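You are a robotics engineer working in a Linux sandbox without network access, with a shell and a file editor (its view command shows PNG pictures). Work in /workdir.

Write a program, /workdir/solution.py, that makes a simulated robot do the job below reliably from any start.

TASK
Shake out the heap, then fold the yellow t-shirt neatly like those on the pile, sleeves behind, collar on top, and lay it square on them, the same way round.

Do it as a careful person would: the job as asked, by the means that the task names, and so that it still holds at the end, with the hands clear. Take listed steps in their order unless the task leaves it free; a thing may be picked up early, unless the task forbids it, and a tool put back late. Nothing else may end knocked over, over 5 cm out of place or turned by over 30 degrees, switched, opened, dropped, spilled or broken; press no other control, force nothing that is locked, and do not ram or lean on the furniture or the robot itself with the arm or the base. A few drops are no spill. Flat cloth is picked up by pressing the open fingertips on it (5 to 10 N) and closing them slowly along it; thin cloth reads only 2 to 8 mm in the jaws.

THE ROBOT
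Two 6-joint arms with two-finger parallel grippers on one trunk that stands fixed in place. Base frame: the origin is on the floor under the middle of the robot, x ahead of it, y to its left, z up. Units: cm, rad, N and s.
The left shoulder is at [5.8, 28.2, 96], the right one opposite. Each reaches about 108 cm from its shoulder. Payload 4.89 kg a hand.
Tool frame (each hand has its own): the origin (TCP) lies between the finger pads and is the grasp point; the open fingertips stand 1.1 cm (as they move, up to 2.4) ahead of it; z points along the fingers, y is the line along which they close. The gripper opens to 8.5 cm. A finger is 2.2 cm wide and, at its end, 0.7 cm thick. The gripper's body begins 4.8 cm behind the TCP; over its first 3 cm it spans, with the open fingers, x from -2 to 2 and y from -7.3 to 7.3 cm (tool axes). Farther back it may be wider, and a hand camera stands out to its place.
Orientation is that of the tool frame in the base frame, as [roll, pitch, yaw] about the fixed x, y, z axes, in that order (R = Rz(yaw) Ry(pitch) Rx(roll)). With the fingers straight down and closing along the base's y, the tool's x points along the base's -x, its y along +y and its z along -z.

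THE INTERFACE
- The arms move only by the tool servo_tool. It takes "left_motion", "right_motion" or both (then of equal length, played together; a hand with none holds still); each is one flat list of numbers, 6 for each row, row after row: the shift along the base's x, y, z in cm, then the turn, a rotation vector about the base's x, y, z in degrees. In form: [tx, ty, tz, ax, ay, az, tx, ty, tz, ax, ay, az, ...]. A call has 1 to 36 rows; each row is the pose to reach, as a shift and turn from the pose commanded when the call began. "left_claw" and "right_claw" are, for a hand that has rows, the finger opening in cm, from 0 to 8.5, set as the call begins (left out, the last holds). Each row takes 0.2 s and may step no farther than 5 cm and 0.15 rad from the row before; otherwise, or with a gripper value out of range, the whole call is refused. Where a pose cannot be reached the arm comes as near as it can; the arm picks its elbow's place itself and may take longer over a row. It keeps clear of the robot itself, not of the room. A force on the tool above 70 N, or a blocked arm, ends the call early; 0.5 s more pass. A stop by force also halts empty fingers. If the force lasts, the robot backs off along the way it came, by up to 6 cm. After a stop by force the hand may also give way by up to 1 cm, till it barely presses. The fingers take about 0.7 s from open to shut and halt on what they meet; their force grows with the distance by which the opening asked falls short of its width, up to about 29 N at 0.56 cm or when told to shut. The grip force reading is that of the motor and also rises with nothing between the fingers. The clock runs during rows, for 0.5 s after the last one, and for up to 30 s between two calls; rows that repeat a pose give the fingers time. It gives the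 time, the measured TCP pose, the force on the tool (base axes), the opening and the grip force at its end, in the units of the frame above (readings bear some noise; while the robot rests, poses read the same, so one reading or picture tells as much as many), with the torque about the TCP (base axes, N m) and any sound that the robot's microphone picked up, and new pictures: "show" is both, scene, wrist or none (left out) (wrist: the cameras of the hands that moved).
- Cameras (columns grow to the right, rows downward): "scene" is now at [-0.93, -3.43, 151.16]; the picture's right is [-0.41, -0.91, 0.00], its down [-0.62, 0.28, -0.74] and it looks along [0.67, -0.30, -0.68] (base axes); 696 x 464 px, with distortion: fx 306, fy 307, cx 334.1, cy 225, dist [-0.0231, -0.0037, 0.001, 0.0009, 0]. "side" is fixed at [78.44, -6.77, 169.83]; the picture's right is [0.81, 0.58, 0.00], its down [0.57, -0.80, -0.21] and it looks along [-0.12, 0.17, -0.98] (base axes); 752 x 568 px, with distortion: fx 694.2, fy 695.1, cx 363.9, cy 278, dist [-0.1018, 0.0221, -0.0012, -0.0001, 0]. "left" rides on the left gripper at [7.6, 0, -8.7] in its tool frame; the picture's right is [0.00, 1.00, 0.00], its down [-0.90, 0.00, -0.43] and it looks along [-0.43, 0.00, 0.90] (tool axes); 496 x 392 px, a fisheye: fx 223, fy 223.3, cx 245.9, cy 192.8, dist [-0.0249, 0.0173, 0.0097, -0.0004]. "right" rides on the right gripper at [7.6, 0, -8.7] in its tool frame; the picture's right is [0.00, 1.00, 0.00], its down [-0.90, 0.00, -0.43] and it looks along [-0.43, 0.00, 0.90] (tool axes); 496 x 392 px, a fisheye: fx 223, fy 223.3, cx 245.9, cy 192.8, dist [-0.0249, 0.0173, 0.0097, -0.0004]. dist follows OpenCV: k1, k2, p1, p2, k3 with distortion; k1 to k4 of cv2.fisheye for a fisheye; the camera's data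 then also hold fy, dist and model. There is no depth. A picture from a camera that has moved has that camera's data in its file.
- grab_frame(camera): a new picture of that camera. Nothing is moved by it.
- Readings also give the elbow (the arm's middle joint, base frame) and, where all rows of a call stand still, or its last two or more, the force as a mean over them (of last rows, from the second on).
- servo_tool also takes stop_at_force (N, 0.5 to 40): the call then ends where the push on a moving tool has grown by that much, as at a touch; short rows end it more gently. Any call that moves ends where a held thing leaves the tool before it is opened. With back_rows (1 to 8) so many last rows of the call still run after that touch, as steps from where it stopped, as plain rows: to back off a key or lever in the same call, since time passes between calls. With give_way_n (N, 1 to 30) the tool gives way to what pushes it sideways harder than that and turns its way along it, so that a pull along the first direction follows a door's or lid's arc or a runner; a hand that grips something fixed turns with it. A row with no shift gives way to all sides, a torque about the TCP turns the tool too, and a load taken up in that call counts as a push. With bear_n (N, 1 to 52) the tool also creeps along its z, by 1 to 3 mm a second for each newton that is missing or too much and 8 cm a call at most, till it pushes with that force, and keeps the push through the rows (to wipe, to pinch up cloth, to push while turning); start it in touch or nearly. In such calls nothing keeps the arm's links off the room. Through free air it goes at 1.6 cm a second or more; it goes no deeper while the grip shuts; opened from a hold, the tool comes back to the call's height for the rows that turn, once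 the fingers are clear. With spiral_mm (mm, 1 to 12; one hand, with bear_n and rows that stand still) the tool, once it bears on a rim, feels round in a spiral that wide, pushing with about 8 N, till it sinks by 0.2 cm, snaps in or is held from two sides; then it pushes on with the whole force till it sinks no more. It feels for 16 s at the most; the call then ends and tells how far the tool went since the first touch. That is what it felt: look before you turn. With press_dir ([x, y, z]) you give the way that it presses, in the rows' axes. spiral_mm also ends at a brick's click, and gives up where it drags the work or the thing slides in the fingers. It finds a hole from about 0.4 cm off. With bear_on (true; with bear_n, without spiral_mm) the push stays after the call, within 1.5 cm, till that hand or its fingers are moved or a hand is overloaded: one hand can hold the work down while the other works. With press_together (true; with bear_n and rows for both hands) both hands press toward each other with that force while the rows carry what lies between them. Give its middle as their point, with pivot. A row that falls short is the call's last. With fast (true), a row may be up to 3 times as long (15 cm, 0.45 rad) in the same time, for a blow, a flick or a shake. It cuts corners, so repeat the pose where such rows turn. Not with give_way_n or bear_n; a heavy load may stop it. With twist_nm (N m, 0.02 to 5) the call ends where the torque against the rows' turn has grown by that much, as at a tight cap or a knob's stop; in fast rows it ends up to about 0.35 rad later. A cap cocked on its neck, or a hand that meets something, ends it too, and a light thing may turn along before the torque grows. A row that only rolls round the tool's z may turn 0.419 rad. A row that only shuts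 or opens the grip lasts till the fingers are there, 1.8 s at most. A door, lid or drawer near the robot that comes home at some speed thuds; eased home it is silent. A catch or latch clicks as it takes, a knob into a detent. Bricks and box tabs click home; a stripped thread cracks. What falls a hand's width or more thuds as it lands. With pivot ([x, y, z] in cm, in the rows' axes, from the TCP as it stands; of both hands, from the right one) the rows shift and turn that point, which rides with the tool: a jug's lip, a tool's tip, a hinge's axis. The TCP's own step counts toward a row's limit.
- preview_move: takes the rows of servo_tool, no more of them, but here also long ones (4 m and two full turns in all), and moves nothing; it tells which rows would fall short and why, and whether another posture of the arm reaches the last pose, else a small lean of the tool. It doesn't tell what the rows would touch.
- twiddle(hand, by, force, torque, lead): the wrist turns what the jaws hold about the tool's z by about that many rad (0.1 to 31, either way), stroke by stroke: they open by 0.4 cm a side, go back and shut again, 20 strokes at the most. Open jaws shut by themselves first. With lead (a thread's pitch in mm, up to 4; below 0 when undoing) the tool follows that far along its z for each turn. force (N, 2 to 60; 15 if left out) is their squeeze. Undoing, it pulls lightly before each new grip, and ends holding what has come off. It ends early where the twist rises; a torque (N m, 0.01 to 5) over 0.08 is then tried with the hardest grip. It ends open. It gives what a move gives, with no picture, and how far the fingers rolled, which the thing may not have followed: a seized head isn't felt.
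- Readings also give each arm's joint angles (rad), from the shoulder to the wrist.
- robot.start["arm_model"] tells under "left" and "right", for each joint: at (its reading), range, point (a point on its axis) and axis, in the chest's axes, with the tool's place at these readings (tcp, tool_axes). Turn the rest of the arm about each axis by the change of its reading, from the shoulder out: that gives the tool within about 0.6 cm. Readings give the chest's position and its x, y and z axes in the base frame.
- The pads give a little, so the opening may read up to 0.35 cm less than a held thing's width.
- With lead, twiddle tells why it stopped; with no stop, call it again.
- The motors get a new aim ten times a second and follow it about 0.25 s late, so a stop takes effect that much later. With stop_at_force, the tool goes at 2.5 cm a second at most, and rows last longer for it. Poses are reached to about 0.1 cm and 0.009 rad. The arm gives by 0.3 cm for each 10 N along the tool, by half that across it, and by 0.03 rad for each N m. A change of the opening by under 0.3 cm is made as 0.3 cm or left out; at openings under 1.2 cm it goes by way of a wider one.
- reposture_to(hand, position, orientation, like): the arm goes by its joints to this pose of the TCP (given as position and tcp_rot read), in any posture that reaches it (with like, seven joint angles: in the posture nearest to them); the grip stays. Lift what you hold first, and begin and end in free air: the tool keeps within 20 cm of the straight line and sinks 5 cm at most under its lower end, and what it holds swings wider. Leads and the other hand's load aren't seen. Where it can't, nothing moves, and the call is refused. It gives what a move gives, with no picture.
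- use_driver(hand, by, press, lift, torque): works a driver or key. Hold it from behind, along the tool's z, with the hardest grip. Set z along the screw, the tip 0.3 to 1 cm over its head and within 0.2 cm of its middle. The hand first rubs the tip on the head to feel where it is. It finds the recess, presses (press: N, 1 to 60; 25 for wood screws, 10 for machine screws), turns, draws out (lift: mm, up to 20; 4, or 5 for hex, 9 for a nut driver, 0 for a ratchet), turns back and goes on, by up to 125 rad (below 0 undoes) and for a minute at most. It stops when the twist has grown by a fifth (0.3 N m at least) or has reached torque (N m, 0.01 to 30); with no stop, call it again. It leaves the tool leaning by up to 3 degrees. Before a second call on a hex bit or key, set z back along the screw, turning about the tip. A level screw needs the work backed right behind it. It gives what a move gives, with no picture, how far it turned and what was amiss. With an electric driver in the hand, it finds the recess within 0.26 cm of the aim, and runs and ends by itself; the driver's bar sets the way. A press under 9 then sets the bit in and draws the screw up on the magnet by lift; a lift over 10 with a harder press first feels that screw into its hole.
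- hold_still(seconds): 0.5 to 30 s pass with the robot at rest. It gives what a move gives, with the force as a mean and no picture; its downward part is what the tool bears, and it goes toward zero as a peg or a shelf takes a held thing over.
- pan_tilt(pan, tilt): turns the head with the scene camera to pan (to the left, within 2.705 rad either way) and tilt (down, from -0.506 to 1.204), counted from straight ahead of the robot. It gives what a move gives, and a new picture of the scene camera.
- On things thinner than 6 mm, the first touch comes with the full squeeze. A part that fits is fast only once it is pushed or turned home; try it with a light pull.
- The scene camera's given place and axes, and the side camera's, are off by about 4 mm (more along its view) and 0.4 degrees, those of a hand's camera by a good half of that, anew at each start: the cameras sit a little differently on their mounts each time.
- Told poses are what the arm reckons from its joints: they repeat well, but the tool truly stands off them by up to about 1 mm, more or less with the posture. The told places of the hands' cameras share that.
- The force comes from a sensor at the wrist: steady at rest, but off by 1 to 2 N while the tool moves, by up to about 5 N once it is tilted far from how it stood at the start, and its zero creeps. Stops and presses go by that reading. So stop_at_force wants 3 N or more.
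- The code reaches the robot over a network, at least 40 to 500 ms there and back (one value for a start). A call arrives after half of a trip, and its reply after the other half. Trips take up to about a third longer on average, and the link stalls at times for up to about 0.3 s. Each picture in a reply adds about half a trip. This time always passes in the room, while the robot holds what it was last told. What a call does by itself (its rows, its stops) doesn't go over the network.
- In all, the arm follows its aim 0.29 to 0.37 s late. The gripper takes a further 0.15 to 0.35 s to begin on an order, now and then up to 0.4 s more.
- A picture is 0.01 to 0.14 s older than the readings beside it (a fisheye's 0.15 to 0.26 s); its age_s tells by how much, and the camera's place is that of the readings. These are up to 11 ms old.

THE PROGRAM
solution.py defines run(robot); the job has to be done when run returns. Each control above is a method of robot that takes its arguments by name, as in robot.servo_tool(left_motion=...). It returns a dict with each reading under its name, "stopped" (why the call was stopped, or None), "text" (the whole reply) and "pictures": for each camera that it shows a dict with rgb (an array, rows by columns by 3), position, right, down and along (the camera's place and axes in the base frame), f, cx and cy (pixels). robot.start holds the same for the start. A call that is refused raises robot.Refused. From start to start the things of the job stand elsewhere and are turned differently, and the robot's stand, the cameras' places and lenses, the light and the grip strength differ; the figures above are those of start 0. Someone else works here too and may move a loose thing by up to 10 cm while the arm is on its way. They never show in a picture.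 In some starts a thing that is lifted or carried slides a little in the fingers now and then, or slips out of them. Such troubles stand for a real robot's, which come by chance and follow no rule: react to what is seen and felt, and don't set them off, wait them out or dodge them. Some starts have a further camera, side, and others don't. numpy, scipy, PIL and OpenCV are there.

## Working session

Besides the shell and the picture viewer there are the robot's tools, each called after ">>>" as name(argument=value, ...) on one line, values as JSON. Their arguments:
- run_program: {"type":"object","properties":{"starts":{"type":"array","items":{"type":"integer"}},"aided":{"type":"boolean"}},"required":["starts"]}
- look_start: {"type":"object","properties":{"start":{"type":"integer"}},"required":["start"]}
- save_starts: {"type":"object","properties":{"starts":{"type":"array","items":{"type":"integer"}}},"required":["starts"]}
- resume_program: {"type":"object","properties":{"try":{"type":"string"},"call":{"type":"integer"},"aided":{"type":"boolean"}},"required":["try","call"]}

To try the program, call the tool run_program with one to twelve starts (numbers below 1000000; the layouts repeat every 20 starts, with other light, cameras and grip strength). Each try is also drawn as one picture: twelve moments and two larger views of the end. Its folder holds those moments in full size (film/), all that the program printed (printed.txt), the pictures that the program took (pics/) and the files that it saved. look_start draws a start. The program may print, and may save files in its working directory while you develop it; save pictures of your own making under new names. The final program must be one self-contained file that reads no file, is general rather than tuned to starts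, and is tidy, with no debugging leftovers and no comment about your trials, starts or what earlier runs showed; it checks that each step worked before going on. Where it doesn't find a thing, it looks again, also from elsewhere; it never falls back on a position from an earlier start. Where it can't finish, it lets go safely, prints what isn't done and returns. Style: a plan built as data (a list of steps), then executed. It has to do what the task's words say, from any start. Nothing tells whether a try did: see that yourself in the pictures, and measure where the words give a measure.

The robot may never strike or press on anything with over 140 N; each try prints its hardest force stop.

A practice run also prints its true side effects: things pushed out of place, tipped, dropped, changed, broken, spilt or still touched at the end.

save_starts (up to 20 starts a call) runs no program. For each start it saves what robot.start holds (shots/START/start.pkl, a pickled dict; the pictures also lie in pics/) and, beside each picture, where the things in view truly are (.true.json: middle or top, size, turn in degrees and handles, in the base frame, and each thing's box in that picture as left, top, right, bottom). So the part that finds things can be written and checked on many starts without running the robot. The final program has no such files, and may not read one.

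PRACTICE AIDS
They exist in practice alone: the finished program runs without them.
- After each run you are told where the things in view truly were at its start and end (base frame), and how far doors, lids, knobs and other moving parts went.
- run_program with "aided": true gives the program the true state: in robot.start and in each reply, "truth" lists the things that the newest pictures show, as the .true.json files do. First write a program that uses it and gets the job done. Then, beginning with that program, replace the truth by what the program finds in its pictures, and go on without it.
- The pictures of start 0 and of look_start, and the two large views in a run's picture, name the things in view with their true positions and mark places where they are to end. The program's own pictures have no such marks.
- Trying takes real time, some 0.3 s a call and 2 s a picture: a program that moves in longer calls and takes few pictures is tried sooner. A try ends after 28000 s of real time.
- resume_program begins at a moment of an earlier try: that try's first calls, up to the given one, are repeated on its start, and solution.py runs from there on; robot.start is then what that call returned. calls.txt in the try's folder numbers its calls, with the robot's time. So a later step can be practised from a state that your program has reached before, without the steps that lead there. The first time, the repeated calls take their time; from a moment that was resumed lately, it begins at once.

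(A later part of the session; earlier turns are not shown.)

```bash
cd /workdir; for d in runs/016_*; do echo "== $d"; grep -v '^#\|^      own' $d/log.txt | awk '{ if ($1=="STEP") printf "%s ", $2; else if ($1=="LIES"||$1=="PATTED"||$1=="RECOVER"||$1=="FORCED"||$1=="PILE"||$1=="TRUE") print "\n   " substr($0,1,260) }'; echo; done; cat tmp/rows.py
```

```text
== runs/016_start513
A B C A 
   RECOVER the cloth is not in the fingers
A 
   RECOVER the cloth is not in the fingers
A 
   RECOVER the cloth is not in the fingers
A 
   RECOVER the cloth is not in the fingers
A 
   RECOVER the cloth is not in the fingers
A 
   RECOVER the cloth is not in the fingers

== runs/016_start536
A B C D E 
   PILE -0.6 bounds [[-10.2, -12.1], [10.5, 10.5]] bulk [[-9.7, -11.5], [10.2, 9.9]] mark [-0.4 -7.5] board [49.2 24.5] 1.7 [23.3 28.3] top 78.8 73.6
F 
   PILE 1.5 bounds [[-11.4, -13.5], [12.4, 10.7]] bulk [[-10.5, -12.6], [11.0, 10.4]] mark [ 0.9 -8.7] board [49.2 24.5] 1.7 [23.3 28.3] top 78.8 73.6

   LIES False beyond [[1.1, 1.3], [1.9, 0.2]] jut [[0.9, 0.8], [1.4, 0.3]]

   TRUE {'name': 'yellow t-shirt', 'centre': [47.3, 24.2, 80.5], 'corners': [[37.3, 33.6, 81.6], [36.9, 15.6, 81.0], [60.3, 13.6, 78.6], [57.9, 36.1, 80.2]], 'top_z': 83.8, 'own_corners': [[57.9, 36.1, 80.2], [60.3, 13.6, 78.6], [51.4, 23.7, 79.9], [51.4, 24.4, 8

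   PILE 1.5 bounds [[-11.4, -13.2], [12.4, 10.9]] bulk [[-10.5, -12.6], [11.0, 10.5]] mark [ 0.7 -8.3] board [49.2 24.5] 1.7 [23.3 28.3] top 78.8 73.6

   PATTED False {'name': 'yellow t-shirt', 'centre': [47.3, 24.2, 80.5], 'corners': [[36.7, 33.1, 80.1], [36.7, 15.5, 80.5], [60.3, 13.6, 78.6], [57.9, 36.1, 80.2]], 'top_z': 83.8, 'own_corners': [[57.9, 36.1, 80.2], [60.3, 13.6, 78.6], [51.4, 23.7, 79.9], [51.4,
C D D 
== runs/016_start558
A B C D E 
   PILE -0.6 bounds [[-10.3, -11.9], [10.5, 10.7]] bulk [[-9.7, -11.4], [10.1, 10.3]] mark [-0.6 -7.5] board [46.4 35.8] -4.0 [23.2 27.7] top 79.1 73.7
F 
   PILE 1.5 bounds [[-10.8, -13.0], [12.1, 12.3]] bulk [[-10.2, -11.9], [10.7, 10.9]] mark [-1. -7.] board [46.4 35.8] -4.0 [23.2 27.7] top 79.1 73.7

   LIES True beyond [[0.5, 1.1], [1.6, 1.6]] jut [[0.6, 1.1], [1.4, 1.5]]

   TRUE {'name': 'yellow t-shirt', 'centre': [45.4, 35.6, 80.6], 'corners': [[34.7, 28.8, 81.5], [54.1, 23.8, 81.4], [58.0, 43.4, 81.3], [36.6, 45.7, 81.3]], 'top_z': 83.2, 'own_corners': [[57.2, 38.1, 79.9], [54.7, 26.6, 79.5], [48.0, 32.5, 79.6], [50.9, 35.2, 8

   PILE 1.5 bounds [[-10.8, -13.0], [12.1, 12.3]] bulk [[-10.3, -11.7], [10.8, 10.8]] mark [-1.1 -7. ] board [46.4 35.8] -4.0 [23.2 27.7] top 79.1 73.7

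   PATTED True {'name': 'yellow t-shirt', 'centre': [45.4, 35.6, 80.5], 'corners': [[34.2, 28.7, 80.7], [54.1, 23.8, 81.4], [58.0, 43.3, 81.3], [36.1, 45.9, 80.8]], 'top_z': 83.2, 'own_corners': [[57.2, 38.1, 79.9], [54.7, 26.6, 79.5], [48.0, 32.5, 79.6], [50.9, 

   FORCED redo
C D E 
== runs/016_start570
A B B C B B C D 
   RECOVER a move was stopped: stopped in row 3 (left hand): the force on the tool passed its limit at 70 N (the readings are from after the stop); the commanded pose is now the measured one
D 
== runs/016_start589
A B C D D E 
   PILE -0.6 bounds [[-10.2, -12.2], [10.5, 10.7]] bulk [[-9.7, -11.4], [10.2, 10.1]] mark [-0.3 -7.6] board [45.6 20.4] 8.5 [23.5 28.4] top 78.7 73.7
F 
   PILE 1.5 bounds [[-10.8, -14.3], [12.8, 11.0]] bulk [[-9.7, -12.7], [10.9, 10.1]] mark [ 0.3 -7.8] board [45.6 20.4] 8.5 [23.5 28.4] top 78.7 73.7

   LIES False beyond [[0.6, 2.1], [2.3, 0.3]] jut [[1.0, 1.6], [2.0, 0.9]]

   TRUE {'name': 'yellow t-shirt', 'centre': [43.8, 19.3, 80.2], 'corners': [[31.9, 27.0, 80.7], [34.8, 10.4, 81.8], [56.0, 10.0, 78.3], [53.2, 32.7, 79.9]], 'top_z': 83.1, 'own_corners': [[55.4, 29.5, 78.9], [56.7, 12.7, 79.6], [50.5, 14.4, 80.1], [47.9, 20.9, 7
C D D 
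== runs/016_start602
A B B B C C C B B C 
== runs/016_start620
A B C D E 
   PILE -0.6 bounds [[-10.3, -11.7], [10.2, 10.5]] bulk [[-9.8, -11.2], [9.8, 10.0]] mark [-0.5 -7.2] board [48.7 13.3] 1.1 [23.3 28.3] top 79.2 73.8
F 
   PILE 1.5 bounds [[-12.9, -13.4], [12.1, 11.3]] bulk [[-11.5, -12.3], [10.2, 10.3]] mark [-1.7 -7.1] board [48.7 13.3] 1.1 [23.3 28.3] top 79.2 73.8

   LIES False beyond [[2.6, 1.7], [1.9, 0.8]] jut [[1.4, 1.2], [2.0, 1.0]]

   TRUE {'name': 'yellow t-shirt', 'centre': [47.1, 13.7, 80.0], 'corners': [[35.3, 22.0, 80.7], [36.1, 4.5, 80.6], [56.7, 1.0, 80.5], [57.0, 26.8, 77.2]], 'top_z': 82.4, 'own_corners': [[57.6, 25.9, 77.6], [57.3, 7.2, 80.3], [53.3, 11.7, 79.6], [52.2, 12.9, 80.0

   PILE 1.5 bounds [[-12.9, -13.4], [12.1, 11.5]] bulk [[-11.4, -12.3], [10.0, 10.4]] mark [-1.6 -7. ] board [48.7 13.3] 1.1 [23.3 28.3] top 79.2 73.8

   PATTED False {'name': 'yellow t-shirt', 'centre': [47.1, 13.7, 80.0], 'corners': [[35.2, 22.0, 80.5], [36.0, 4.5, 80.5], [56.7, 1.0, 80.5], [57.0, 26.8, 77.2]], 'top_z': 82.4, 'own_corners': [[57.6, 25.9, 77.6], [57.3, 7.2, 80.3], [53.3, 11.7, 79.6], [52.2, 12
C B B 
== runs/016_start644
A B B B C D E 
   PILE -0.6 bounds [[-9.9, -12.0], [10.7, 10.6]] bulk [[-9.3, -11.3], [10.4, 10.1]] mark [-0.2 -7.6] board [41.9 -0.4] -2.4 [23.5 28.6] top 78.8 73.6
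F 
   PILE 1.5 bounds [[-11.5, -12.7], [12.1, 11.5]] bulk [[-10.4, -11.9], [10.6, 10.6]] mark [ 1.3 -7.9] board [41.9 -0.4] -2.4 [23.5 28.6] top 78.8 73.6

   LIES False beyond [[1.6, 0.6], [1.4, 0.9]] jut [[1.1, 0.8], [1.5, 0.9]]

   TRUE {'name': 'yellow t-shirt', 'centre': [40.8, -0.8, 80.2], 'corners': [[29.9, -8.8, 80.3], [51.8, -12.5, 78.7], [53.2, 10.4, 80.3], [30.6, 8.5, 81.6]], 'top_z': 82.7, 'own_corners': [[53.7, 9.5, 80.6], [53.2, -9.8, 79.7], [44.5, 2.7, 79.9], [43.4, -3.1, 79.

   PILE 1.5 bounds [[-11.4, -12.5], [12.1, 11.5]] bulk [[-10.4, -11.8], [10.6, 10.6]] mark [ 1.3 -7.9] board [41.9 -0.4] -2.4 [23.5 28.6] top 78.8 73.6

   PATTED False {'name': 'yellow t-shirt', 'centre': [40.8, -0.8, 80.1], 'corners': [[29.8, -8.9, 80.0], [51.8, -12.5, 78.7], [53.2, 10.4, 80.3], [30.3, 8.7, 80.8]], 'top_z': 82.7, 'own_corners': [[53.7, 9.5, 80.6], [53.2, -9.8, 79.7], [44.5, 2.7, 79.9], [43.4, -
C 
== runs/016_start666
A B C D E 
   PILE -0.6 bounds [[-9.4, -11.8], [11.1, 10.9]] bulk [[-9.0, -10.8], [10.8, 10.4]] mark [ 0.3 -7.2] board [51.9  5.2] -4.7 [23.5 28.4] top 78.7 73.7
F 
   PILE 1.5 bounds [[-10.0, -13.4], [13.3, 11.1]] bulk [[-9.7, -12.3], [11.2, 10.5]] mark [ 1.  -8.1] board [51.9  5.2] -4.7 [23.5 28.4] top 78.7 73.7

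   LIES False beyond [[0.6, 1.6], [2.2, 0.2]] jut [[0.3, 1.1], [2.1, 0.5]]

   TRUE {'name': 'yellow t-shirt', 'centre': [50.3, 4.6, 80.2], 'corners': [[39.1, -3.1, 80.8], [61.0, -6.7, 79.3], [62.8, 14.5, 80.1], [41.0, 14.6, 81.3]], 'top_z': 82.6, 'own_corners': [[63.3, 9.1, 80.4], [62.0, -5.0, 79.9], [55.7, 6.1, 79.4], [54.7, 10.6, 79.9

   PILE 1.5 bounds [[-10.0, -13.4], [13.5, 11.1]] bulk [[-9.7, -12.3], [11.4, 10.5]] mark [ 0.8 -8.2] board [51.9  5.2] -4.7 [23.5 28.4] top 78.7 73.7

   PATTED False {'name': 'yellow t-shirt', 'centre': [50.3, 4.6, 80.1], 'corners': [[39.1, -3.2, 80.6], [61.0, -6.7, 79.3], [62.8, 14.5, 80.1], [40.9, 14.7, 81.0]], 'top_z': 82.3, 'own_corners': [[63.3, 9.1, 80.4], [62.0, -5.0, 79.9], [55.7, 6.1, 79.4], [54.7, 10
C A B B 
== runs/016_start687
A B C D E 
   PILE -0.6 bounds [[-10.2, -11.8], [10.6, 11.3]] bulk [[-9.6, -10.9], [10.3, 10.6]] mark [-0.3 -7.1] board [46.1 -0.4] 1.7 [23.4 28.5] top 78.8 73.8
F 
   PILE 1.5 bounds [[-11.4, -12.8], [11.8, 11.7]] bulk [[-10.3, -11.2], [10.1, 10.9]] mark [ 0.1 -7.6] board [46.1 -0.4] 1.7 [23.4 28.5] top 78.8 73.8

   LIES False beyond [[1.2, 1.0], [1.2, 0.5]] jut [[1.1, 1.6], [1.7, 0.8]]

   TRUE {'name': 'yellow t-shirt', 'centre': [45.1, -0.4, 80.3], 'corners': [[34.1, 8.1, 81.3], [34.2, -8.7, 81.6], [57.7, -9.9, 80.1], [56.1, 11.2, 79.8]], 'top_z': 82.5, 'own_corners': [[57.7, 6.3, 80.1], [57.7, -8.7, 80.0], [48.9, 1.2, 79.6], [49.5, 4.6, 80.4]
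C B D 
== runs/016_start711
A B C D E 
   PILE -0.6 bounds [[-9.3, -11.7], [11.2, 10.7]] bulk [[-8.7, -11.1], [10.8, 10.2]] mark [ 0.5 -7.3] board [46.8  2. ] 0.9 [23.3 28.4] top 79.5 73.7
F 
   PILE 1.5 bounds [[-10.1, -12.3], [11.0, 12.3]] bulk [[-9.4, -11.4], [10.7, 10.8]] mark [ 0.6 -6.3] board [46.8  2. ] 0.9 [23.3 28.4] top 79.5 73.7

   LIES True beyond [[0.8, 0.6], [-0.2, 1.6]] jut [[0.7, 0.9], [0.3, 1.5]]

   TRUE {'name': 'yellow t-shirt', 'centre': [46.3, 1.6, 80.5], 'corners': [[34.8, 9.6, 81.5], [35.8, -7.8, 79.8], [56.8, -8.4, 79.5], [56.6, 12.3, 82.0]], 'top_z': 83.2, 'own_corners': [[56.5, 7.2, 79.3], [58.0, -4.1, 79.9], [50.9, -1.0, 80.2], [52.4, 1.3, 79.8]

   FORCED redo
C B C 
== runs/016_start735
A B C B B C D E 
   PILE -0.6 bounds [[-10.0, -11.2], [10.2, 11.1]] bulk [[-9.3, -10.5], [9.8, 10.7]] mark [-0.4 -6.7] board [41.8 23.4] -9.8 [23.6 28.7] top 79.0 73.8
F 
   PILE 1.5 bounds [[-12.8, -13.0], [12.0, 12.0]] bulk [[-10.6, -10.7], [10.1, 11.2]] mark [ 0.4 -7.5] board [41.8 23.4] -9.8 [23.6 28.7] top 79.0 73.8

   LIES False beyond [[2.8, 1.9], [1.7, 0.9]] jut [[2.2, 2.4], [1.9, 0.8]]

   TRUE {'name': 'yellow t-shirt', 'centre': [41.2, 23.5, 80.2], 'corners': [[29.5, 16.7, 80.9], [50.9, 10.4, 78.6], [53.9, 33.2, 79.4], [32.0, 34.1, 81.8]], 'top_z': 82.9, 'own_corners': [[54.7, 30.0, 79.0], [52.1, 11.9, 79.5], [46.4, 23.2, 80.1], [45.7, 22.6, 7

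# python3 tmp/rows.py out.png run_prefix start... : one row of look pictures per start
import sys,glob,cv2,numpy as np
out,pre=sys.argv[1:3]; W=int(sys.argv[3]); rows=[]
for k in sys.argv[4:]:
    fs=sorted(glob.glob(f'/workdir/runs/{pre}_start{k}/[0-9][0-9]_*.png')); ims=[]
    for f in fs:
        im=cv2.imread(f)
        if 'look' in f:
            t=im[:40,:150].copy(); im=im[52:-52,52:-52].copy(); im[:18,:150]=t[:18]; im[18:40,:24]=t[18:40,:24]
        ims.append(cv2.resize(im,(W,W),interpolation=cv2.INTER_AREA))
    rows.append(ims)
n=max(map(len,rows)); n=min(n,1800//W)
R=[]
for r in rows:
    for i in range(0,len(r),n): q=r[i:i+n]; R.append(np.hstack(q+[np.zeros((W,W,3),np.uint8)]*(n-len(q))))
cv2.imwrite(out,np.vstack(R))
```

```bash
cd /workdir; cat tmp/pv.py; python3 - <<'EOF'
import glob,cv2,numpy as np
ims=[]
for d in sorted(glob.glob('/workdir/runs/016_*')):
    fs=sorted(glob.glob(d+'/*_pile.png'))[:3]
    if len(fs)==3: ims+= [cv2.imread(f)[30:-30,30:-30] for f in fs[1:]]; cv2.putText(ims[-2],d[-3:],(3,16),0,.6,(0,255,255),2)
while len(ims)%6: ims.append(ims[0]*0)
cv2.imwrite('/workdir/tmp/o.png',np.vstack([np.hstack(ims[i:i+6]) for i in range(0,len(ims),6)]))
EOF
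```

```text
import os,sys,glob
os.chdir('/workdir/tmp'); exec(open('/workdir/devx.py').read())
ims=[]
for a in sys.argv[3:]:
    pre,k=a.split('_')
    for f in sorted(glob.glob(f'/workdir/runs/{pre}_start{k}/*_pile.pkl'))[-2:]:
        d=pickle.load(open(f,'rb')); r=d['room']; fr=Frame(r['board']['origin'],r['board']['yaw']); W=11
        u,v=np.meshgrid(np.arange(-16,16,1/W),np.arange(18,-18,-1/W)); P=fr.out(np.stack([u,v],-1))
        px,seen=project(d['picture'],at_height(P,d['height'])); px=px.astype(np.float32)
        im=cv2.remap(d['picture']['rgb'],px[...,0],px[...,1],cv2.INTER_CUBIC)[...,::-1].copy()
        q=lambda p:tuple(int(round(x*8)) for x in ((fr.into(np.asarray(p)[:2])[0]+16)*W,(18-fr.into(np.asarray(p)[:2])[1])*W))
        for t in d['truth'] or []:
            if t['name']=='folded yellow t-shirt' and t['centre'][2]>77:
                cv2.polylines(im,[np.array([q(p) for p in Frame(t['centre'][:2],t['yaw']+90).out(box(t['size'][:2]))])],True,(0,0,255),1,cv2.LINE_AA,3)
            if t['name']=='yellow t-shirt':
                for p in t['own_corners']+[t['neck']]: cv2.circle(im,q(p),16,(0,0,255),1,cv2.LINE_AA,3)
                for p in t['corners']: cv2.circle(im,q(p),16,(255,0,0),1,cv2.LINE_AA,3)
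        cv2.putText(im,f"{k} h{d['height']:.1f} eye {np.round(fr.into(np.array(d['picture']['position'][:2])))} {d['picture']['position'][2]:.0f}",(3,14),0,.5,(255,255,255),1); ims.append(im)
n=int(sys.argv[2])
while len(ims)%n: ims.append(ims[0]*0)
cv2.imwrite('/workdir/'+sys.argv[1],np.vstack([np.hstack(ims[i:i+n]) for i in range(0,len(ims),n)]))
```

View /workdir/tmp/o.png

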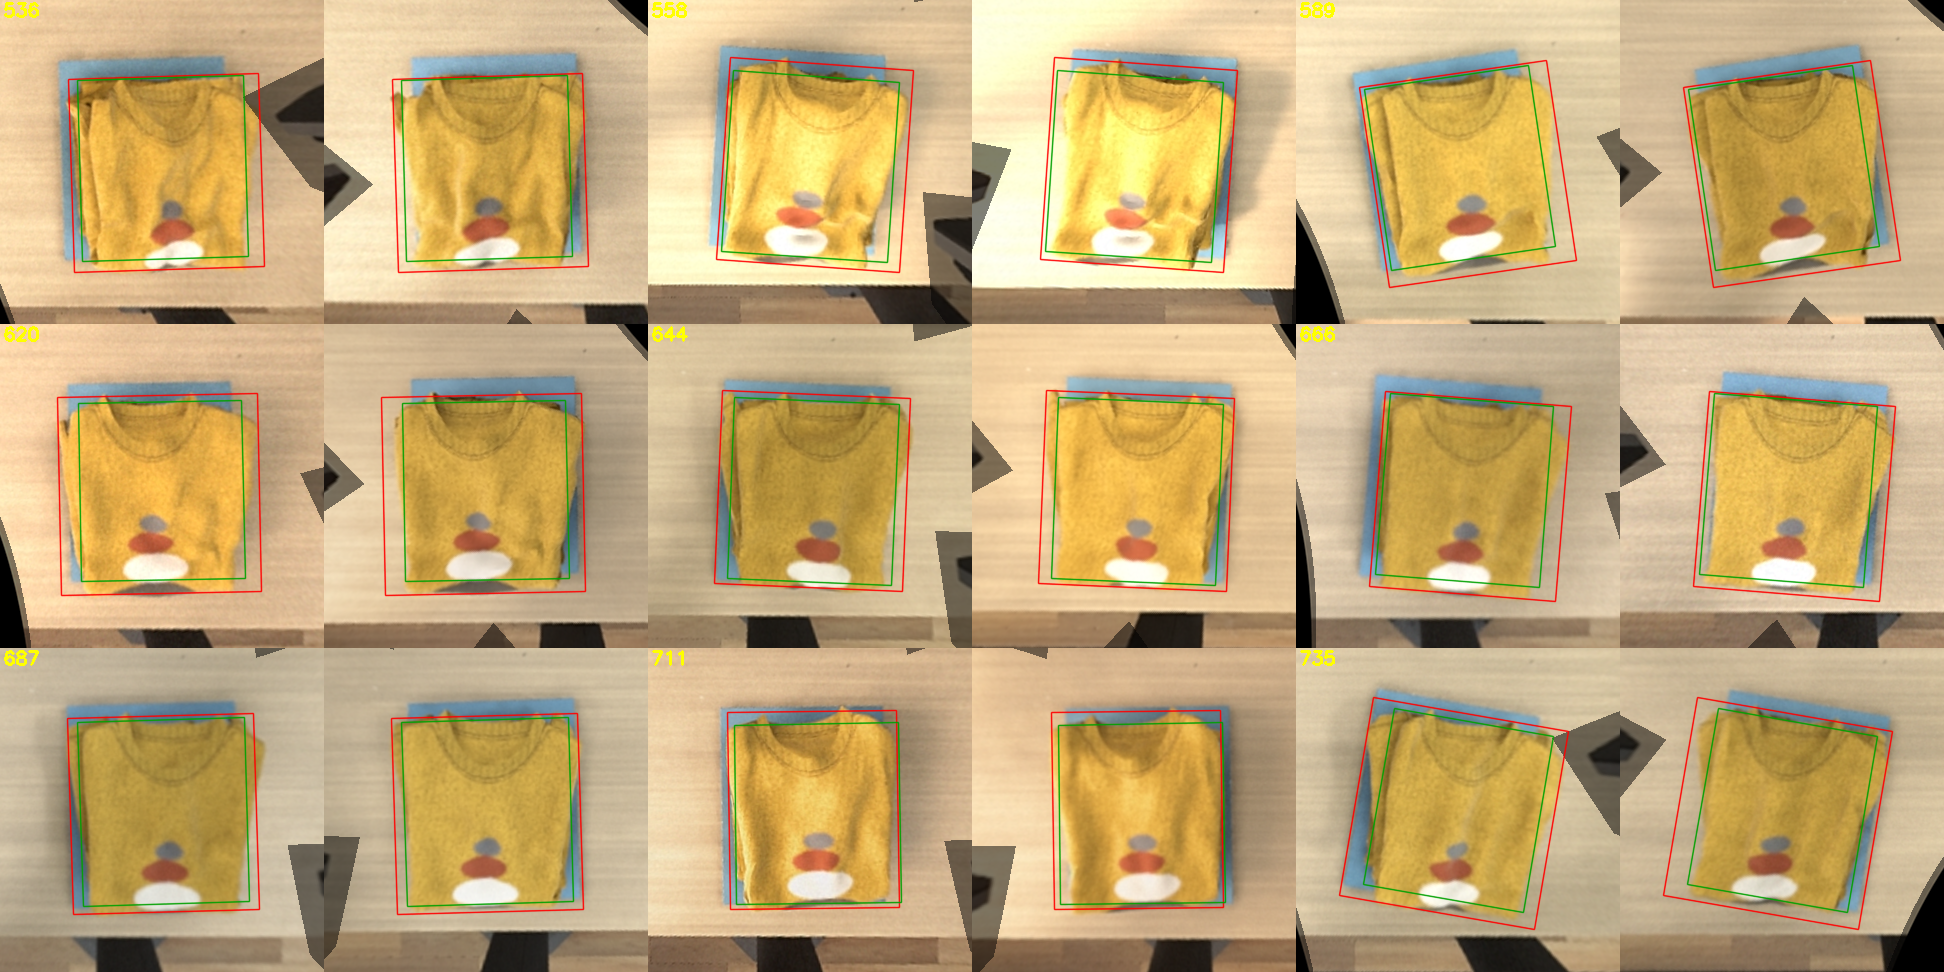

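```bash
cd /workdir; for k in 536 558 589 620 644 666 687 711 735; do echo "== $k"; grep -B3 -A22 -m1 'STEP F' runs/016_start$k/log.txt | grep -v '^PILE\|^TRUE' | cut -c1-215 | grep 'own\|LOOK' ; grep -B8 -m1 'STEP F' runs/016_start$k/log.txt | grep LOOK | cut -c1-200; done; grep -A22 -m1 'STEP F' runs/016_start666/log.txt | cut -c1-250
```

```text
== 536
      own [[88.2, 37.3, 74.2], [82.0, 37.1, 74.2], [84.9, 1.3, 75.4], [88.7, -1.4, 75.3]] neck [86.5, -10.1, 74.9] open 0.49 top 77.1
      own [[88.2, 37.3, 74.2], [82.0, 37.1, 74.2], [84.9, 1.3, 75.4], [88.7, -1.4, 75.3]] neck [86.5, -10.1, 74.9] open 0.49 top 77.1
      own [[61.7, 34.1, 82.0], [65.5, 14.4, 82.4], [64.9, 24.1, 92.1], [67.3, 25.8, 92.8]] neck [67.9, 25.4, 85.8] open 0.11 top 107.8
      own [[57.9, 36.1, 80.2], [60.3, 13.6, 78.6], [51.4, 23.7, 79.9], [51.4, 24.4, 82.5]] neck [58.5, 24.8, 80.0] open 0.27 top 83.8
      own [[57.9, 36.1, 80.2], [60.3, 13.6, 78.6], [51.4, 23.7, 79.9], [51.4, 24.4, 82.5]] neck [58.5, 24.8, 80.0] open 0.27 top 83.8
LOOK 06_look area 898 print [86.06682172  9.82714595] yaw -84.21805569164094 size 49.4 skirt 1.88 [[10.0, 9.0], 0.5] [[9.4, 8.6], 0.3]
== 558
      own [[74.8, 42.6, 74.2], [70.6, 42.0, 74.2], [75.1, 7.3, 74.8], [85.4, 5.8, 74.1]] neck [81.2, -4.1, 74.2] open 0.48 top 76.8
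      own [[74.8, 42.6, 74.2], [70.6, 42.0, 74.2], [75.1, 7.3, 74.8], [85.4, 5.8, 74.1]] neck [81.2, -4.1, 74.2] open 0.48 top 76.8
      own [[61.0, 38.9, 83.1], [61.8, 29.4, 83.1], [60.2, 33.1, 92.9], [60.3, 35.3, 89.4]] neck [66.6, 34.7, 84.7] open 0.09 top 108.1
      own [[58.9, 38.8, 77.5], [58.1, 28.7, 77.2], [53.2, 32.6, 80.4], [55.4, 35.7, 79.6]] neck [61.9, 34.7, 75.6] open 0.15 top 95.0
      own [[57.2, 38.1, 79.9], [54.7, 26.6, 79.5], [48.0, 32.5, 79.6], [50.9, 35.2, 80.1]] neck [56.7, 33.3, 79.5] open 0.25 top 83.2
LOOK 06_look area 876 print [78.19160638 16.29393566] yaw -81.46055409521925 size 49.3 skirt 1.90 [[10.5, 9.0], 0.4] [[8.1, 8.5], 0.2]
== 589
      own [[86.6, 31.6, 74.2], [81.4, 30.5, 74.2], [74.3, -5.2, 74.3], [80.2, -5.7, 75.1]] neck [84.6, -15.5, 74.2] open 0.49 top 76.6
      own [[86.6, 31.6, 74.2], [81.4, 30.5, 74.2], [74.3, -5.2, 74.3], [80.2, -5.7, 75.1]] neck [84.6, -15.5, 74.2] open 0.49 top 76.6
      own [[59.6, 29.5, 82.0], [60.9, 13.7, 82.9], [61.2, 16.0, 89.5], [59.3, 22.3, 90.8]] neck [63.8, 22.3, 85.3] open 0.09 top 107.6
      own [[55.4, 29.5, 78.9], [56.7, 12.7, 79.6], [50.5, 14.4, 80.1], [47.9, 20.9, 79.4]] neck [55.4, 20.9, 79.4] open 0.28 top 83.1
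      own [[55.4, 29.5, 78.9], [56.7, 12.7, 79.6], [50.5, 14.4, 80.1], [47.9, 20.9, 79.4]] neck [55.4, 20.9, 79.4] open 0.28 top 83.1
LOOK 07_look area 872 print [84.63493045  4.48555324] yaw -88.24622902370653 size 48.5 skirt 1.92 [[9.9, 9.4], 1.1] [[8.7, 8.5], 0.4]
== 620
      own [[79.0, 26.7, 74.2], [73.2, 25.0, 74.1], [77.0, -11.6, 74.1], [77.3, -10.1, 75.1]] neck [75.9, -21.0, 74.2] open 0.51 top 76.7
      own [[79.0, 26.7, 74.2], [73.2, 25.0, 74.1], [77.0, -11.6, 74.1], [77.3, -10.1, 75.1]] neck [75.9, -21.0, 74.2] open 0.51 top 76.7
      own [[63.9, 25.0, 84.4], [64.1, 9.1, 84.6], [63.5, 13.1, 88.8], [63.3, 13.8, 90.9]] neck [65.8, 15.4, 84.0] open 0.1 top 108.2
      own [[57.6, 25.9, 77.6], [57.3, 7.2, 80.3], [53.3, 11.7, 79.6], [52.2, 12.9, 80.0]] neck [59.4, 14.8, 79.1] open 0.3 top 82.4
      own [[57.6, 25.9, 77.6], [57.3, 7.2, 80.3], [53.3, 11.7, 79.6], [52.2, 12.9, 80.0]] neck [59.4, 14.8, 79.1] open 0.3 top 82.4
LOOK 06_look area 897 print [76.70854928 -0.26513274] yaw -90.11485238199774 size 48.8 skirt 1.88 [[10.9, 10.3], 1.0] [[7.7, 8.4], 0.2]
== 644
      own [[68.1, 32.3, 74.2], [62.8, 30.2, 74.3], [81.8, -1.6, 74.5], [76.2, -3.7, 74.5]] neck [77.5, -14.7, 74.2] open 0.47 top 76.8
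      own [[68.1, 32.3, 74.2], [62.8, 30.2, 74.3], [81.8, -1.6, 74.5], [76.2, -3.7, 74.5]] neck [77.5, -14.7, 74.2] open 0.47 top 76.8
      own [[56.4, 8.5, 82.1], [56.5, -7.9, 82.2], [56.0, 2.4, 91.9], [56.6, -3.2, 93.8]] neck [60.0, -2.5, 84.7] open 0.09 top 107.8
      own [[53.7, 9.5, 80.6], [53.2, -9.8, 79.7], [44.5, 2.7, 79.9], [43.4, -3.1, 79.8]] neck [52.2, -2.2, 79.7] open 0.28 top 82.7
      own [[53.7, 9.5, 80.6], [53.2, -9.8, 79.7], [44.5, 2.7, 79.9], [43.4, -3.1, 79.8]] neck [52.2, -2.2, 79.7] open 0.28 top 82.7
LOOK 08_look area 862 print [72.17078674  5.03299511] yaw -75.14579254331737 size 49.3 skirt 1.91 [[8.9, 7.6], 0.4] [[9.8, 9.0], 0.2]
== 666
      own [[80.3, 30.1, 74.2], [73.9, 28.0, 74.7], [87.5, -5.2, 74.6], [92.4, -5.3, 74.3]] neck [83.7, -17.2, 74.2] open 0.49 top 76.6
      own [[80.3, 30.1, 74.2], [73.9, 28.0, 74.7], [87.5, -5.2, 74.6], [92.4, -5.3, 74.3]] neck [83.7, -17.2, 74.2] open 0.49 top 76.6
      own [[67.3, 8.5, 82.7], [68.3, -3.6, 83.0], [66.0, 4.8, 90.8], [67.8, 9.6, 92.0]] neck [70.6, 2.8, 85.4] open 0.08 top 107.8
      own [[66.5, 8.8, 74.9], [63.0, -4.2, 75.1], [61.3, 5.3, 79.4], [61.8, 9.5, 81.2]] neck [66.6, 2.6, 75.8] open 0.15 top 95.0
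      own [[63.3, 9.1, 80.4], [62.0, -5.0, 79.9], [55.7, 6.1, 79.4], [54.7, 10.6, 79.9]] neck [61.5, 3.2, 79.7] open 0.27 top 82.6
LOOK 06_look area 906 print [81.01901243  2.71374186] yaw -80.15440669553736 size 49.1 skirt 1.90 [[9.7, 9.0], 0.2] [[9.4, 9.3], 0.9]
== 687
      own [[71.0, 33.0, 74.2], [64.2, 29.8, 75.3], [81.1, -0.6, 74.9], [86.5, -0.9, 74.1]] neck [79.8, -13.4, 74.2] open 0.5 top 76.6
      own [[71.0, 33.0, 74.2], [64.2, 29.8, 75.3], [81.1, -0.6, 74.9], [86.5, -0.9, 74.1]] neck [79.8, -13.4, 74.2] open 0.5 top 76.6
      own [[61.2, 7.0, 82.4], [61.1, -7.9, 82.2], [60.0, 1.3, 91.8], [61.6, 5.6, 90.9]] neck [65.2, -0.4, 85.2] open 0.1 top 107.7
      own [[59.1, 6.4, 74.9], [57.9, -7.3, 76.0], [53.9, 0.7, 80.0], [55.7, 4.5, 80.7]] neck [61.3, -1.1, 75.5] open 0.15 top 94.7
      own [[57.7, 6.3, 80.1], [57.7, -8.7, 80.0], [48.9, 1.2, 79.6], [49.5, 4.6, 80.4]] neck [56.5, -1.3, 80.3] open 0.27 top 82.5
LOOK 06_look area 922 print [75.12380337  6.63690486] yaw -73.98631153254698 size 49.7 skirt 1.88 [[10.6, 8.9], 0.3] [[8.8, 9.2], 0.3]
== 711
      own [[76.7, 21.2, 74.2], [71.6, 20.9, 74.1], [74.4, -15.4, 74.5], [79.7, -16.2, 74.1]] neck [73.7, -25.8, 74.2] open 0.49 top 76.7
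      own [[76.7, 21.2, 74.2], [71.6, 20.9, 74.1], [74.4, -15.4, 74.5], [79.7, -16.2, 74.1]] neck [73.7, -25.8, 74.2] open 0.49 top 76.7
      own [[61.8, 6.5, 83.8], [62.3, -3.1, 83.7], [62.0, -0.5, 91.2], [61.9, 1.4, 89.4]] neck [66.2, 2.6, 84.2] open 0.1 top 108.4
      own [[59.0, 6.9, 76.2], [59.4, -4.8, 76.6], [56.1, -0.9, 80.6], [56.9, 1.2, 79.5]] neck [61.4, 3.0, 74.9] open 0.15 top 95.5
      own [[56.5, 7.2, 79.3], [58.0, -4.1, 79.9], [50.9, -1.0, 80.2], [52.4, 1.3, 79.8]] neck [57.9, 3.1, 79.0] open 0.27 top 83.2
LOOK 06_look area 881 print [74.21814704 -5.36570628] yaw -90.69908696767546 size 49.0 skirt 1.90 [[10.1, 8.9], 0.3] [[8.5, 9.2], 0.3]
== 735
      own [[85.0, 37.4, 74.7], [78.2, 37.3, 74.1], [81.1, 0.9, 74.7], [73.9, 0.1, 74.1]] neck [82.8, -10.1, 74.2] open 0.49 top 77.1
      own [[85.0, 37.4, 74.7], [78.2, 37.3, 74.1], [81.1, 0.9, 74.7], [73.9, 0.1, 74.1]] neck [82.8, -10.1, 74.2] open 0.49 top 77.1
      own [[58.1, 27.7, 82.5], [55.7, 11.8, 82.3], [56.9, 20.5, 90.0], [56.3, 20.4, 90.6]] neck [61.3, 20.0, 85.1] open 0.1 top 108.1
      own [[55.2, 29.1, 76.2], [53.1, 13.6, 74.9], [50.1, 21.8, 79.7], [48.8, 21.7, 79.4]] neck [55.3, 21.3, 75.0] open 0.15 top 95.2
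      own [[54.7, 30.0, 79.0], [52.1, 11.9, 79.5], [46.4, 23.2, 80.1], [45.7, 22.6, 79.7]] neck [52.8, 22.3, 79.3] open 0.28 top 82.9
LOOK 09_look area 880 print [81.99876707 10.0157576 ] yaw -88.43045266000328 size 48.8 skirt 1.94 [[9.3, 9.7], 0.4] [[10.2, 7.5], 0.5]
STEP F pts [[87.0, 5.9], [74.5, 4.2]] marks [[-6.3, 0.0], [6.3, 0.0]] pinch {'left': [87.0, 6.0, 77.0, -172.0, -5.0, -1.0], 'right': [74.0, 4.0, 77.0, 8.0, 20.0, 3.0]} centre [43.  5.] angle 85 side -1.0 span 12.6
#61 servo 29 {'left_claw': 5.0, 'show': 'wrist'} c0.6 w1714 t187.3  |l [87.0, 5.9, 85.6] (-172, -1, -2) F[-0.5, -0.1, 0.2] w5.0 |r [73.9, 4.1, 85.6] (7, 19, 2) F[-0.3, 1.7, -0.7] w5.0
      own [[80.3, 30.1, 74.2], [73.9, 28.0, 74.7], [87.5, -5.2, 74.6], [92.4, -5.3, 74.3]] neck [83.7, -17.2, 74.2] open 0.49 top 76.6
#62 servo 3 {} c0.0 w1719 t188.6  |l [87.2, 5.9, 76.6] (-172, -5, 0) F[0.1, 0.1, 0.4] w5.0 |r [74.0, 4.2, 76.7] (7, 19, 2) F[-0.1, 1.8, 5.5] w5.03
#63 servo 2 {'bear_n': 6.8} c0.0 w1729 t189.7  |l [87.2, 5.9, 76.4] (-172, -5, 0) F[-0.4, 0.0, 5.6] w5.03 |r [74.0, 4.2, 76.7] (7, 20, 2) F[-0.2, 1.2, 6.4] w5.03
#64 servo 6 {'bear_n': 6.8, 'left_claw': 0.0} c0.0 w1779 t192.9  |l [87.3, 5.7, 76.7] (-172, -4, 0) F[-1.0, 2.0, 7.0] w0.68 |r [74.0, 3.9, 77.0] (7, 20, 2) F[0.2, 2.7, 5.9] w0.68
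#65 servo 2 {} c0.0 w1795 t194.0  |l [87.0, 5.9, 79.1] (-172, -2, -1) F[0.3, 0.4, -0.8] w0.68 |r [73.9, 4.1, 79.2] (7, 19, 2) F[-0.1, 0.3, 0.7] w0.65
#66 servo 1 {'left_claw': 4.5} c0.0 w1809 t195.5  |l [87.0, 5.8, 79.2] (-172, -2, -1) F[0.2, 0.3, 0.1] w4.49 |r [73.9, 4.1, 79.3] (7, 19, 2) F[0.4, 0.5, 0.7] w4.52
#67 servo 1 {} c0.0 w1818 t196.5  |l [87.1, 5.9, 76.6] (-172, -4, 0) F[0.9, -0.1, 1.3] w4.49 |r [74.0, 4.2, 76.8] (7, 19, 2) F[-1.2, 1.4, 5.6] w4.56
#68 servo 2 {'bear_n': 5.4} c0.0 w1833 t197.6  |l [87.1, 5.9, 76.5] (-172, -4, 0) F[0.2, 0.5, 3.3] w4.49 |r [74.0, 4.2, 76.8] (7, 19, 2) F[-0.8, 1.1, 5.1] w4.56
#69 servo 6 {'bear_n': 5.4, 'left_claw': 0.0} c0.0 w1900 t201.1  |l [87.2, 5.7, 76.8] (-172, -4, 0) F[-0.4, 1.4, 5.1] w0.75 |r [74.0, 3.9, 76.9] (7, 19, 2) F[0.4, 2.3, 4.6] w0.68
#70 servo 1 {} c0.0 w1915 t201.9  |l [87.0, 5.8, 77.9] (-172, -2, -1) F[0.1, -0.3, -0.6] w0.75 |r [73.9, 4.1, 78.0] (7, 19, 2) F[-0.2, 1.0, 0.3] w0.68
#71 servo 26 {} c0.2 w2020 t208.2  |l [68.2, 9.6, 107.6] (-94, 0, 0) F[0.3, -0.5, -0.8] w0.71 |r [67.1, -3.5, 107.6] (85, 5, 10) F[0.5, 0.8, 0.8] w0.65
#72 servo 3 {'show': 'wrist'} c0.2 w2047 t209.7  |l [68.1, 9.4, 106.4] (-94, 0, 0) F[0.3, -0.3, -1.0] w0.71 |r [67.1, -3.2, 106.5] (85, 8, 15) F[0.9, 1.0, 0.6] w0.65
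      own [[67.3, 8.5, 82.7], [68.3, -3.6, 83.0], [66.0, 4.8, 90.8], [67.8, 9.6, 92.0]] neck [70.6, 2.8, 85.4] open 0.08 top 107.8
#73 servo 9 {'show': 'wrist'} c0.0 w2087 t212.2  |l [56.7, 10.2, 93.5] (-94, -2, -5) F[0.3, 0.2, -0.3] w0.71 |r [55.7, -2.3, 93.5] (85, 9, 7) F[1.1, 0.3, -0.1] w0.65
      own [[66.5, 8.8, 74.9], [63.0, -4.2, 75.1], [61.3, 5.3, 79.4], [61.8, 9.5, 81.2]] neck [66.6, 2.6, 75.8] open 0.15 top 95.0
#74 servo 8 {} c0.0 w2129 t214.5  |l [43.8, 11.4, 83.4] (-94, 0, 0) F[0.3, -0.2, 0.7] w0.71 |r [42.7, -1.2, 83.4] (85, 3, 17) F[0.6, 1.2, -0.1] w0.68
#75 servo 1 {'left_claw': 5.0} c0.0 w2150 t215.9  |l [43.8, 11.3, 83.4] (-94, 0, 0) F[0.1, -0.2, 0.6] w5.0 |r [42.7, -1.2, 83.4] (85, 3, 17) F[1.0, 1.4, 0.0] w5.0
#76 servo 2 {} c0.0 w2163 t217.0  |l [43.8, 11.4, 92.4] (-94, 0, 0) F[0.3, 0.5, -0.4] w5.0 |r [42.7, -1.2, 92.4] (85, 3, 17) F[0.6, 0.6, 0.0] w5.0
#77 servo 15 {'left_claw': 8.5, 'show': 'wrist'} c0.0 w2170 t220.7  |l [58.7, 3.8, 106.2] (-73, 0, 0) F[0.0, -0.1, -0.8] w8.53 |r [57.8, -46.6, 108.0] (-4, 0, 0) F[-0.6, 0.0, -0.7] w8.53
      own [[63.3, 9.1, 80.4], [62.0, -5.0, 79.9], [55.7, 6.1, 79.4], [54.7, 10.6, 79.9]] neck [61.5, 3.2, 79.7] open 0.27 top 82.6
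#78 servo 18 {'left_claw': 8.5, 'show': 'wrist'} c0.0 w2176 t225.1  |l [48.7, 71.9, 108.0] (35, 0, 0) F[0.6, 0.1, -0.7] w8.53 |r [53.0, 1.5, 106.2] (125, 0, 0) F[0.6, -0.8, -0.2] w8.53
```

```bash
cd /workdir; ls runs/016_start666/pics | tail -30 | tr '\n' ' '; ls runs/016_start666/film; python3 - <<'EOF'
import glob,cv2,numpy as np,re
rows=[]
for k in (666,687,735,711):
    L=open(f'/workdir/runs/016_start{k}/log.txt').read().split('STEP F')[1].split('\n')
    ns=[int(l.split()[0][1:]) for l in L if l.startswith('#') and "'show'" in l][1:3]
    rows.append(np.hstack([cv2.imread(f'/workdir/runs/016_start{k}/pics/{n:03d}_{h}.png') for n in ns for h in ('left','right')]))
cv2.imwrite('/workdir/tmp/o.png',np.vstack(rows[:3]))
EOF
```

```text
134_right.json 134_right.png 135_left.json 135_left.png 135_right.json 135_right.png 147_left.json 147_left.png 147_right.json 147_right.png 148_left.json 148_left.png 148_right.json 148_right.png 160_left.json 160_left.png 160_right.json 160_right.png 162_left.json 162_left.png 162_right.json 162_right.png 174_left.json 174_left.png 174_right.json 174_right.png 175_left.json 175_left.png 175_right.json 175_right.png 00_0s.png
01_23s.png
02_57s.png
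03_80s.png
04_108s.png
05_131s.png
06_164s.png
07_198s.png
08_250s.png
09_297s.png
10_377s.png
11_420s.png[ WARN:0@0.023] global loadsave.cpp:275 findDecoder imread_('/workdir/runs/016_start666/pics/073_left.png'): can't open/read file: check file path/integrity
[ WARN:0@0.023] global loadsave.cpp:275 findDecoder imread_('/workdir/runs/016_start666/pics/073_right.png'): can't open/read file: check file path/integrity
Traceback (most recent call last):
  File "<stdin>", line 6, in <module>
ValueError: all the input arrays must have same number of dimensions, but the array at index 0 has 3 dimension(s) and the array at index 2 has 1 dimension(s)
```

View /workdir/tmp/o.png

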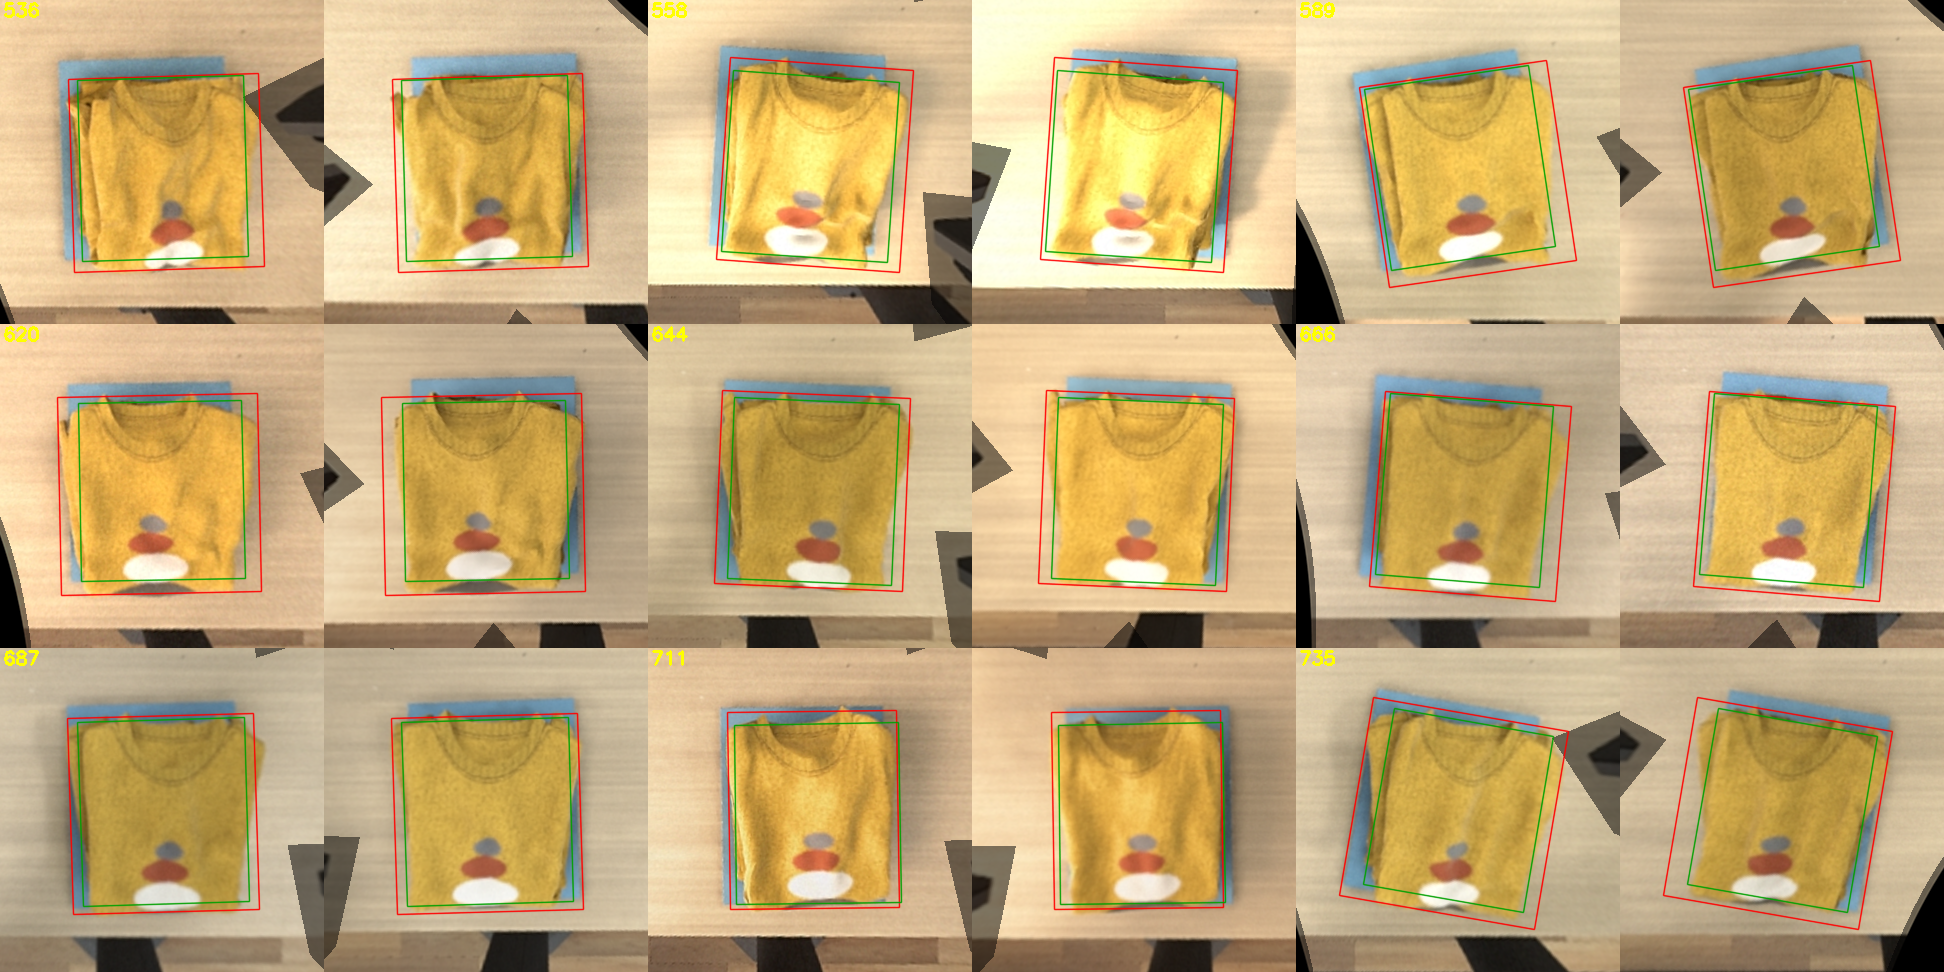

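```bash
cd /workdir; ls runs/016_start666/pics | grep left.png | tr '\n' ' '; echo; grep "'show'" runs/016_start666/log.txt | cut -d' ' -f1 | tr '\n' ' '; echo; python3 - <<'EOF'
import glob,cv2,numpy as np,re
rows=[]
for k in (666,687,735,711):
    T=open(f'/workdir/runs/016_start{k}/log.txt').read()
    alln=[l.split()[0] for l in T.split('\n') if l.startswith('#') and "'show'" in l]
    L=T.split('STEP F')[1].split('\n')
    ns=[l.split()[0] for l in L if l.startswith('#') and "'show'" in l][1:3]
    fs=sorted(glob.glob(f'/workdir/runs/016_start{k}/pics/*_left.png'))[1:]
    print(len(fs),len(alln))
    rows.append(np.hstack([cv2.imread(fs[alln.index(n)].replace('left',h)) for n in ns for h in ('left','right')]))
cv2.imwrite('/workdir/tmp/o2.png',np.vstack(rows[:3]))
EOF
```

```text
000_left.png 001_left.png 002_left.png 004_left.png 005_left.png 019_left.png 020_left.png 035_left.png 037_left.png 052_left.png 054_left.png 055_left.png 069_left.png 070_left.png 072_left.png 080_left.png 082_left.png 083_left.png 097_left.png 098_left.png 102_left.png 104_left.png 114_left.png 116_left.png 117_left.png 118_left.png 119_left.png 121_left.png 122_left.png 134_left.png 135_left.png 147_left.png 148_left.png 160_left.png 162_left.png 174_left.png 175_left.png 
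#1 #2 #3 #4 #14 #15 #26 #27 #38 #39 #40 #50 #51 #52 #59 #60 #61 #72 #73 #77 #78 #87 #88 #89 #90 #91 #92 #93 #103 #104 #114 #115 #126 #127 #138 #139 
36 36
33 33
32 32
32 32
```

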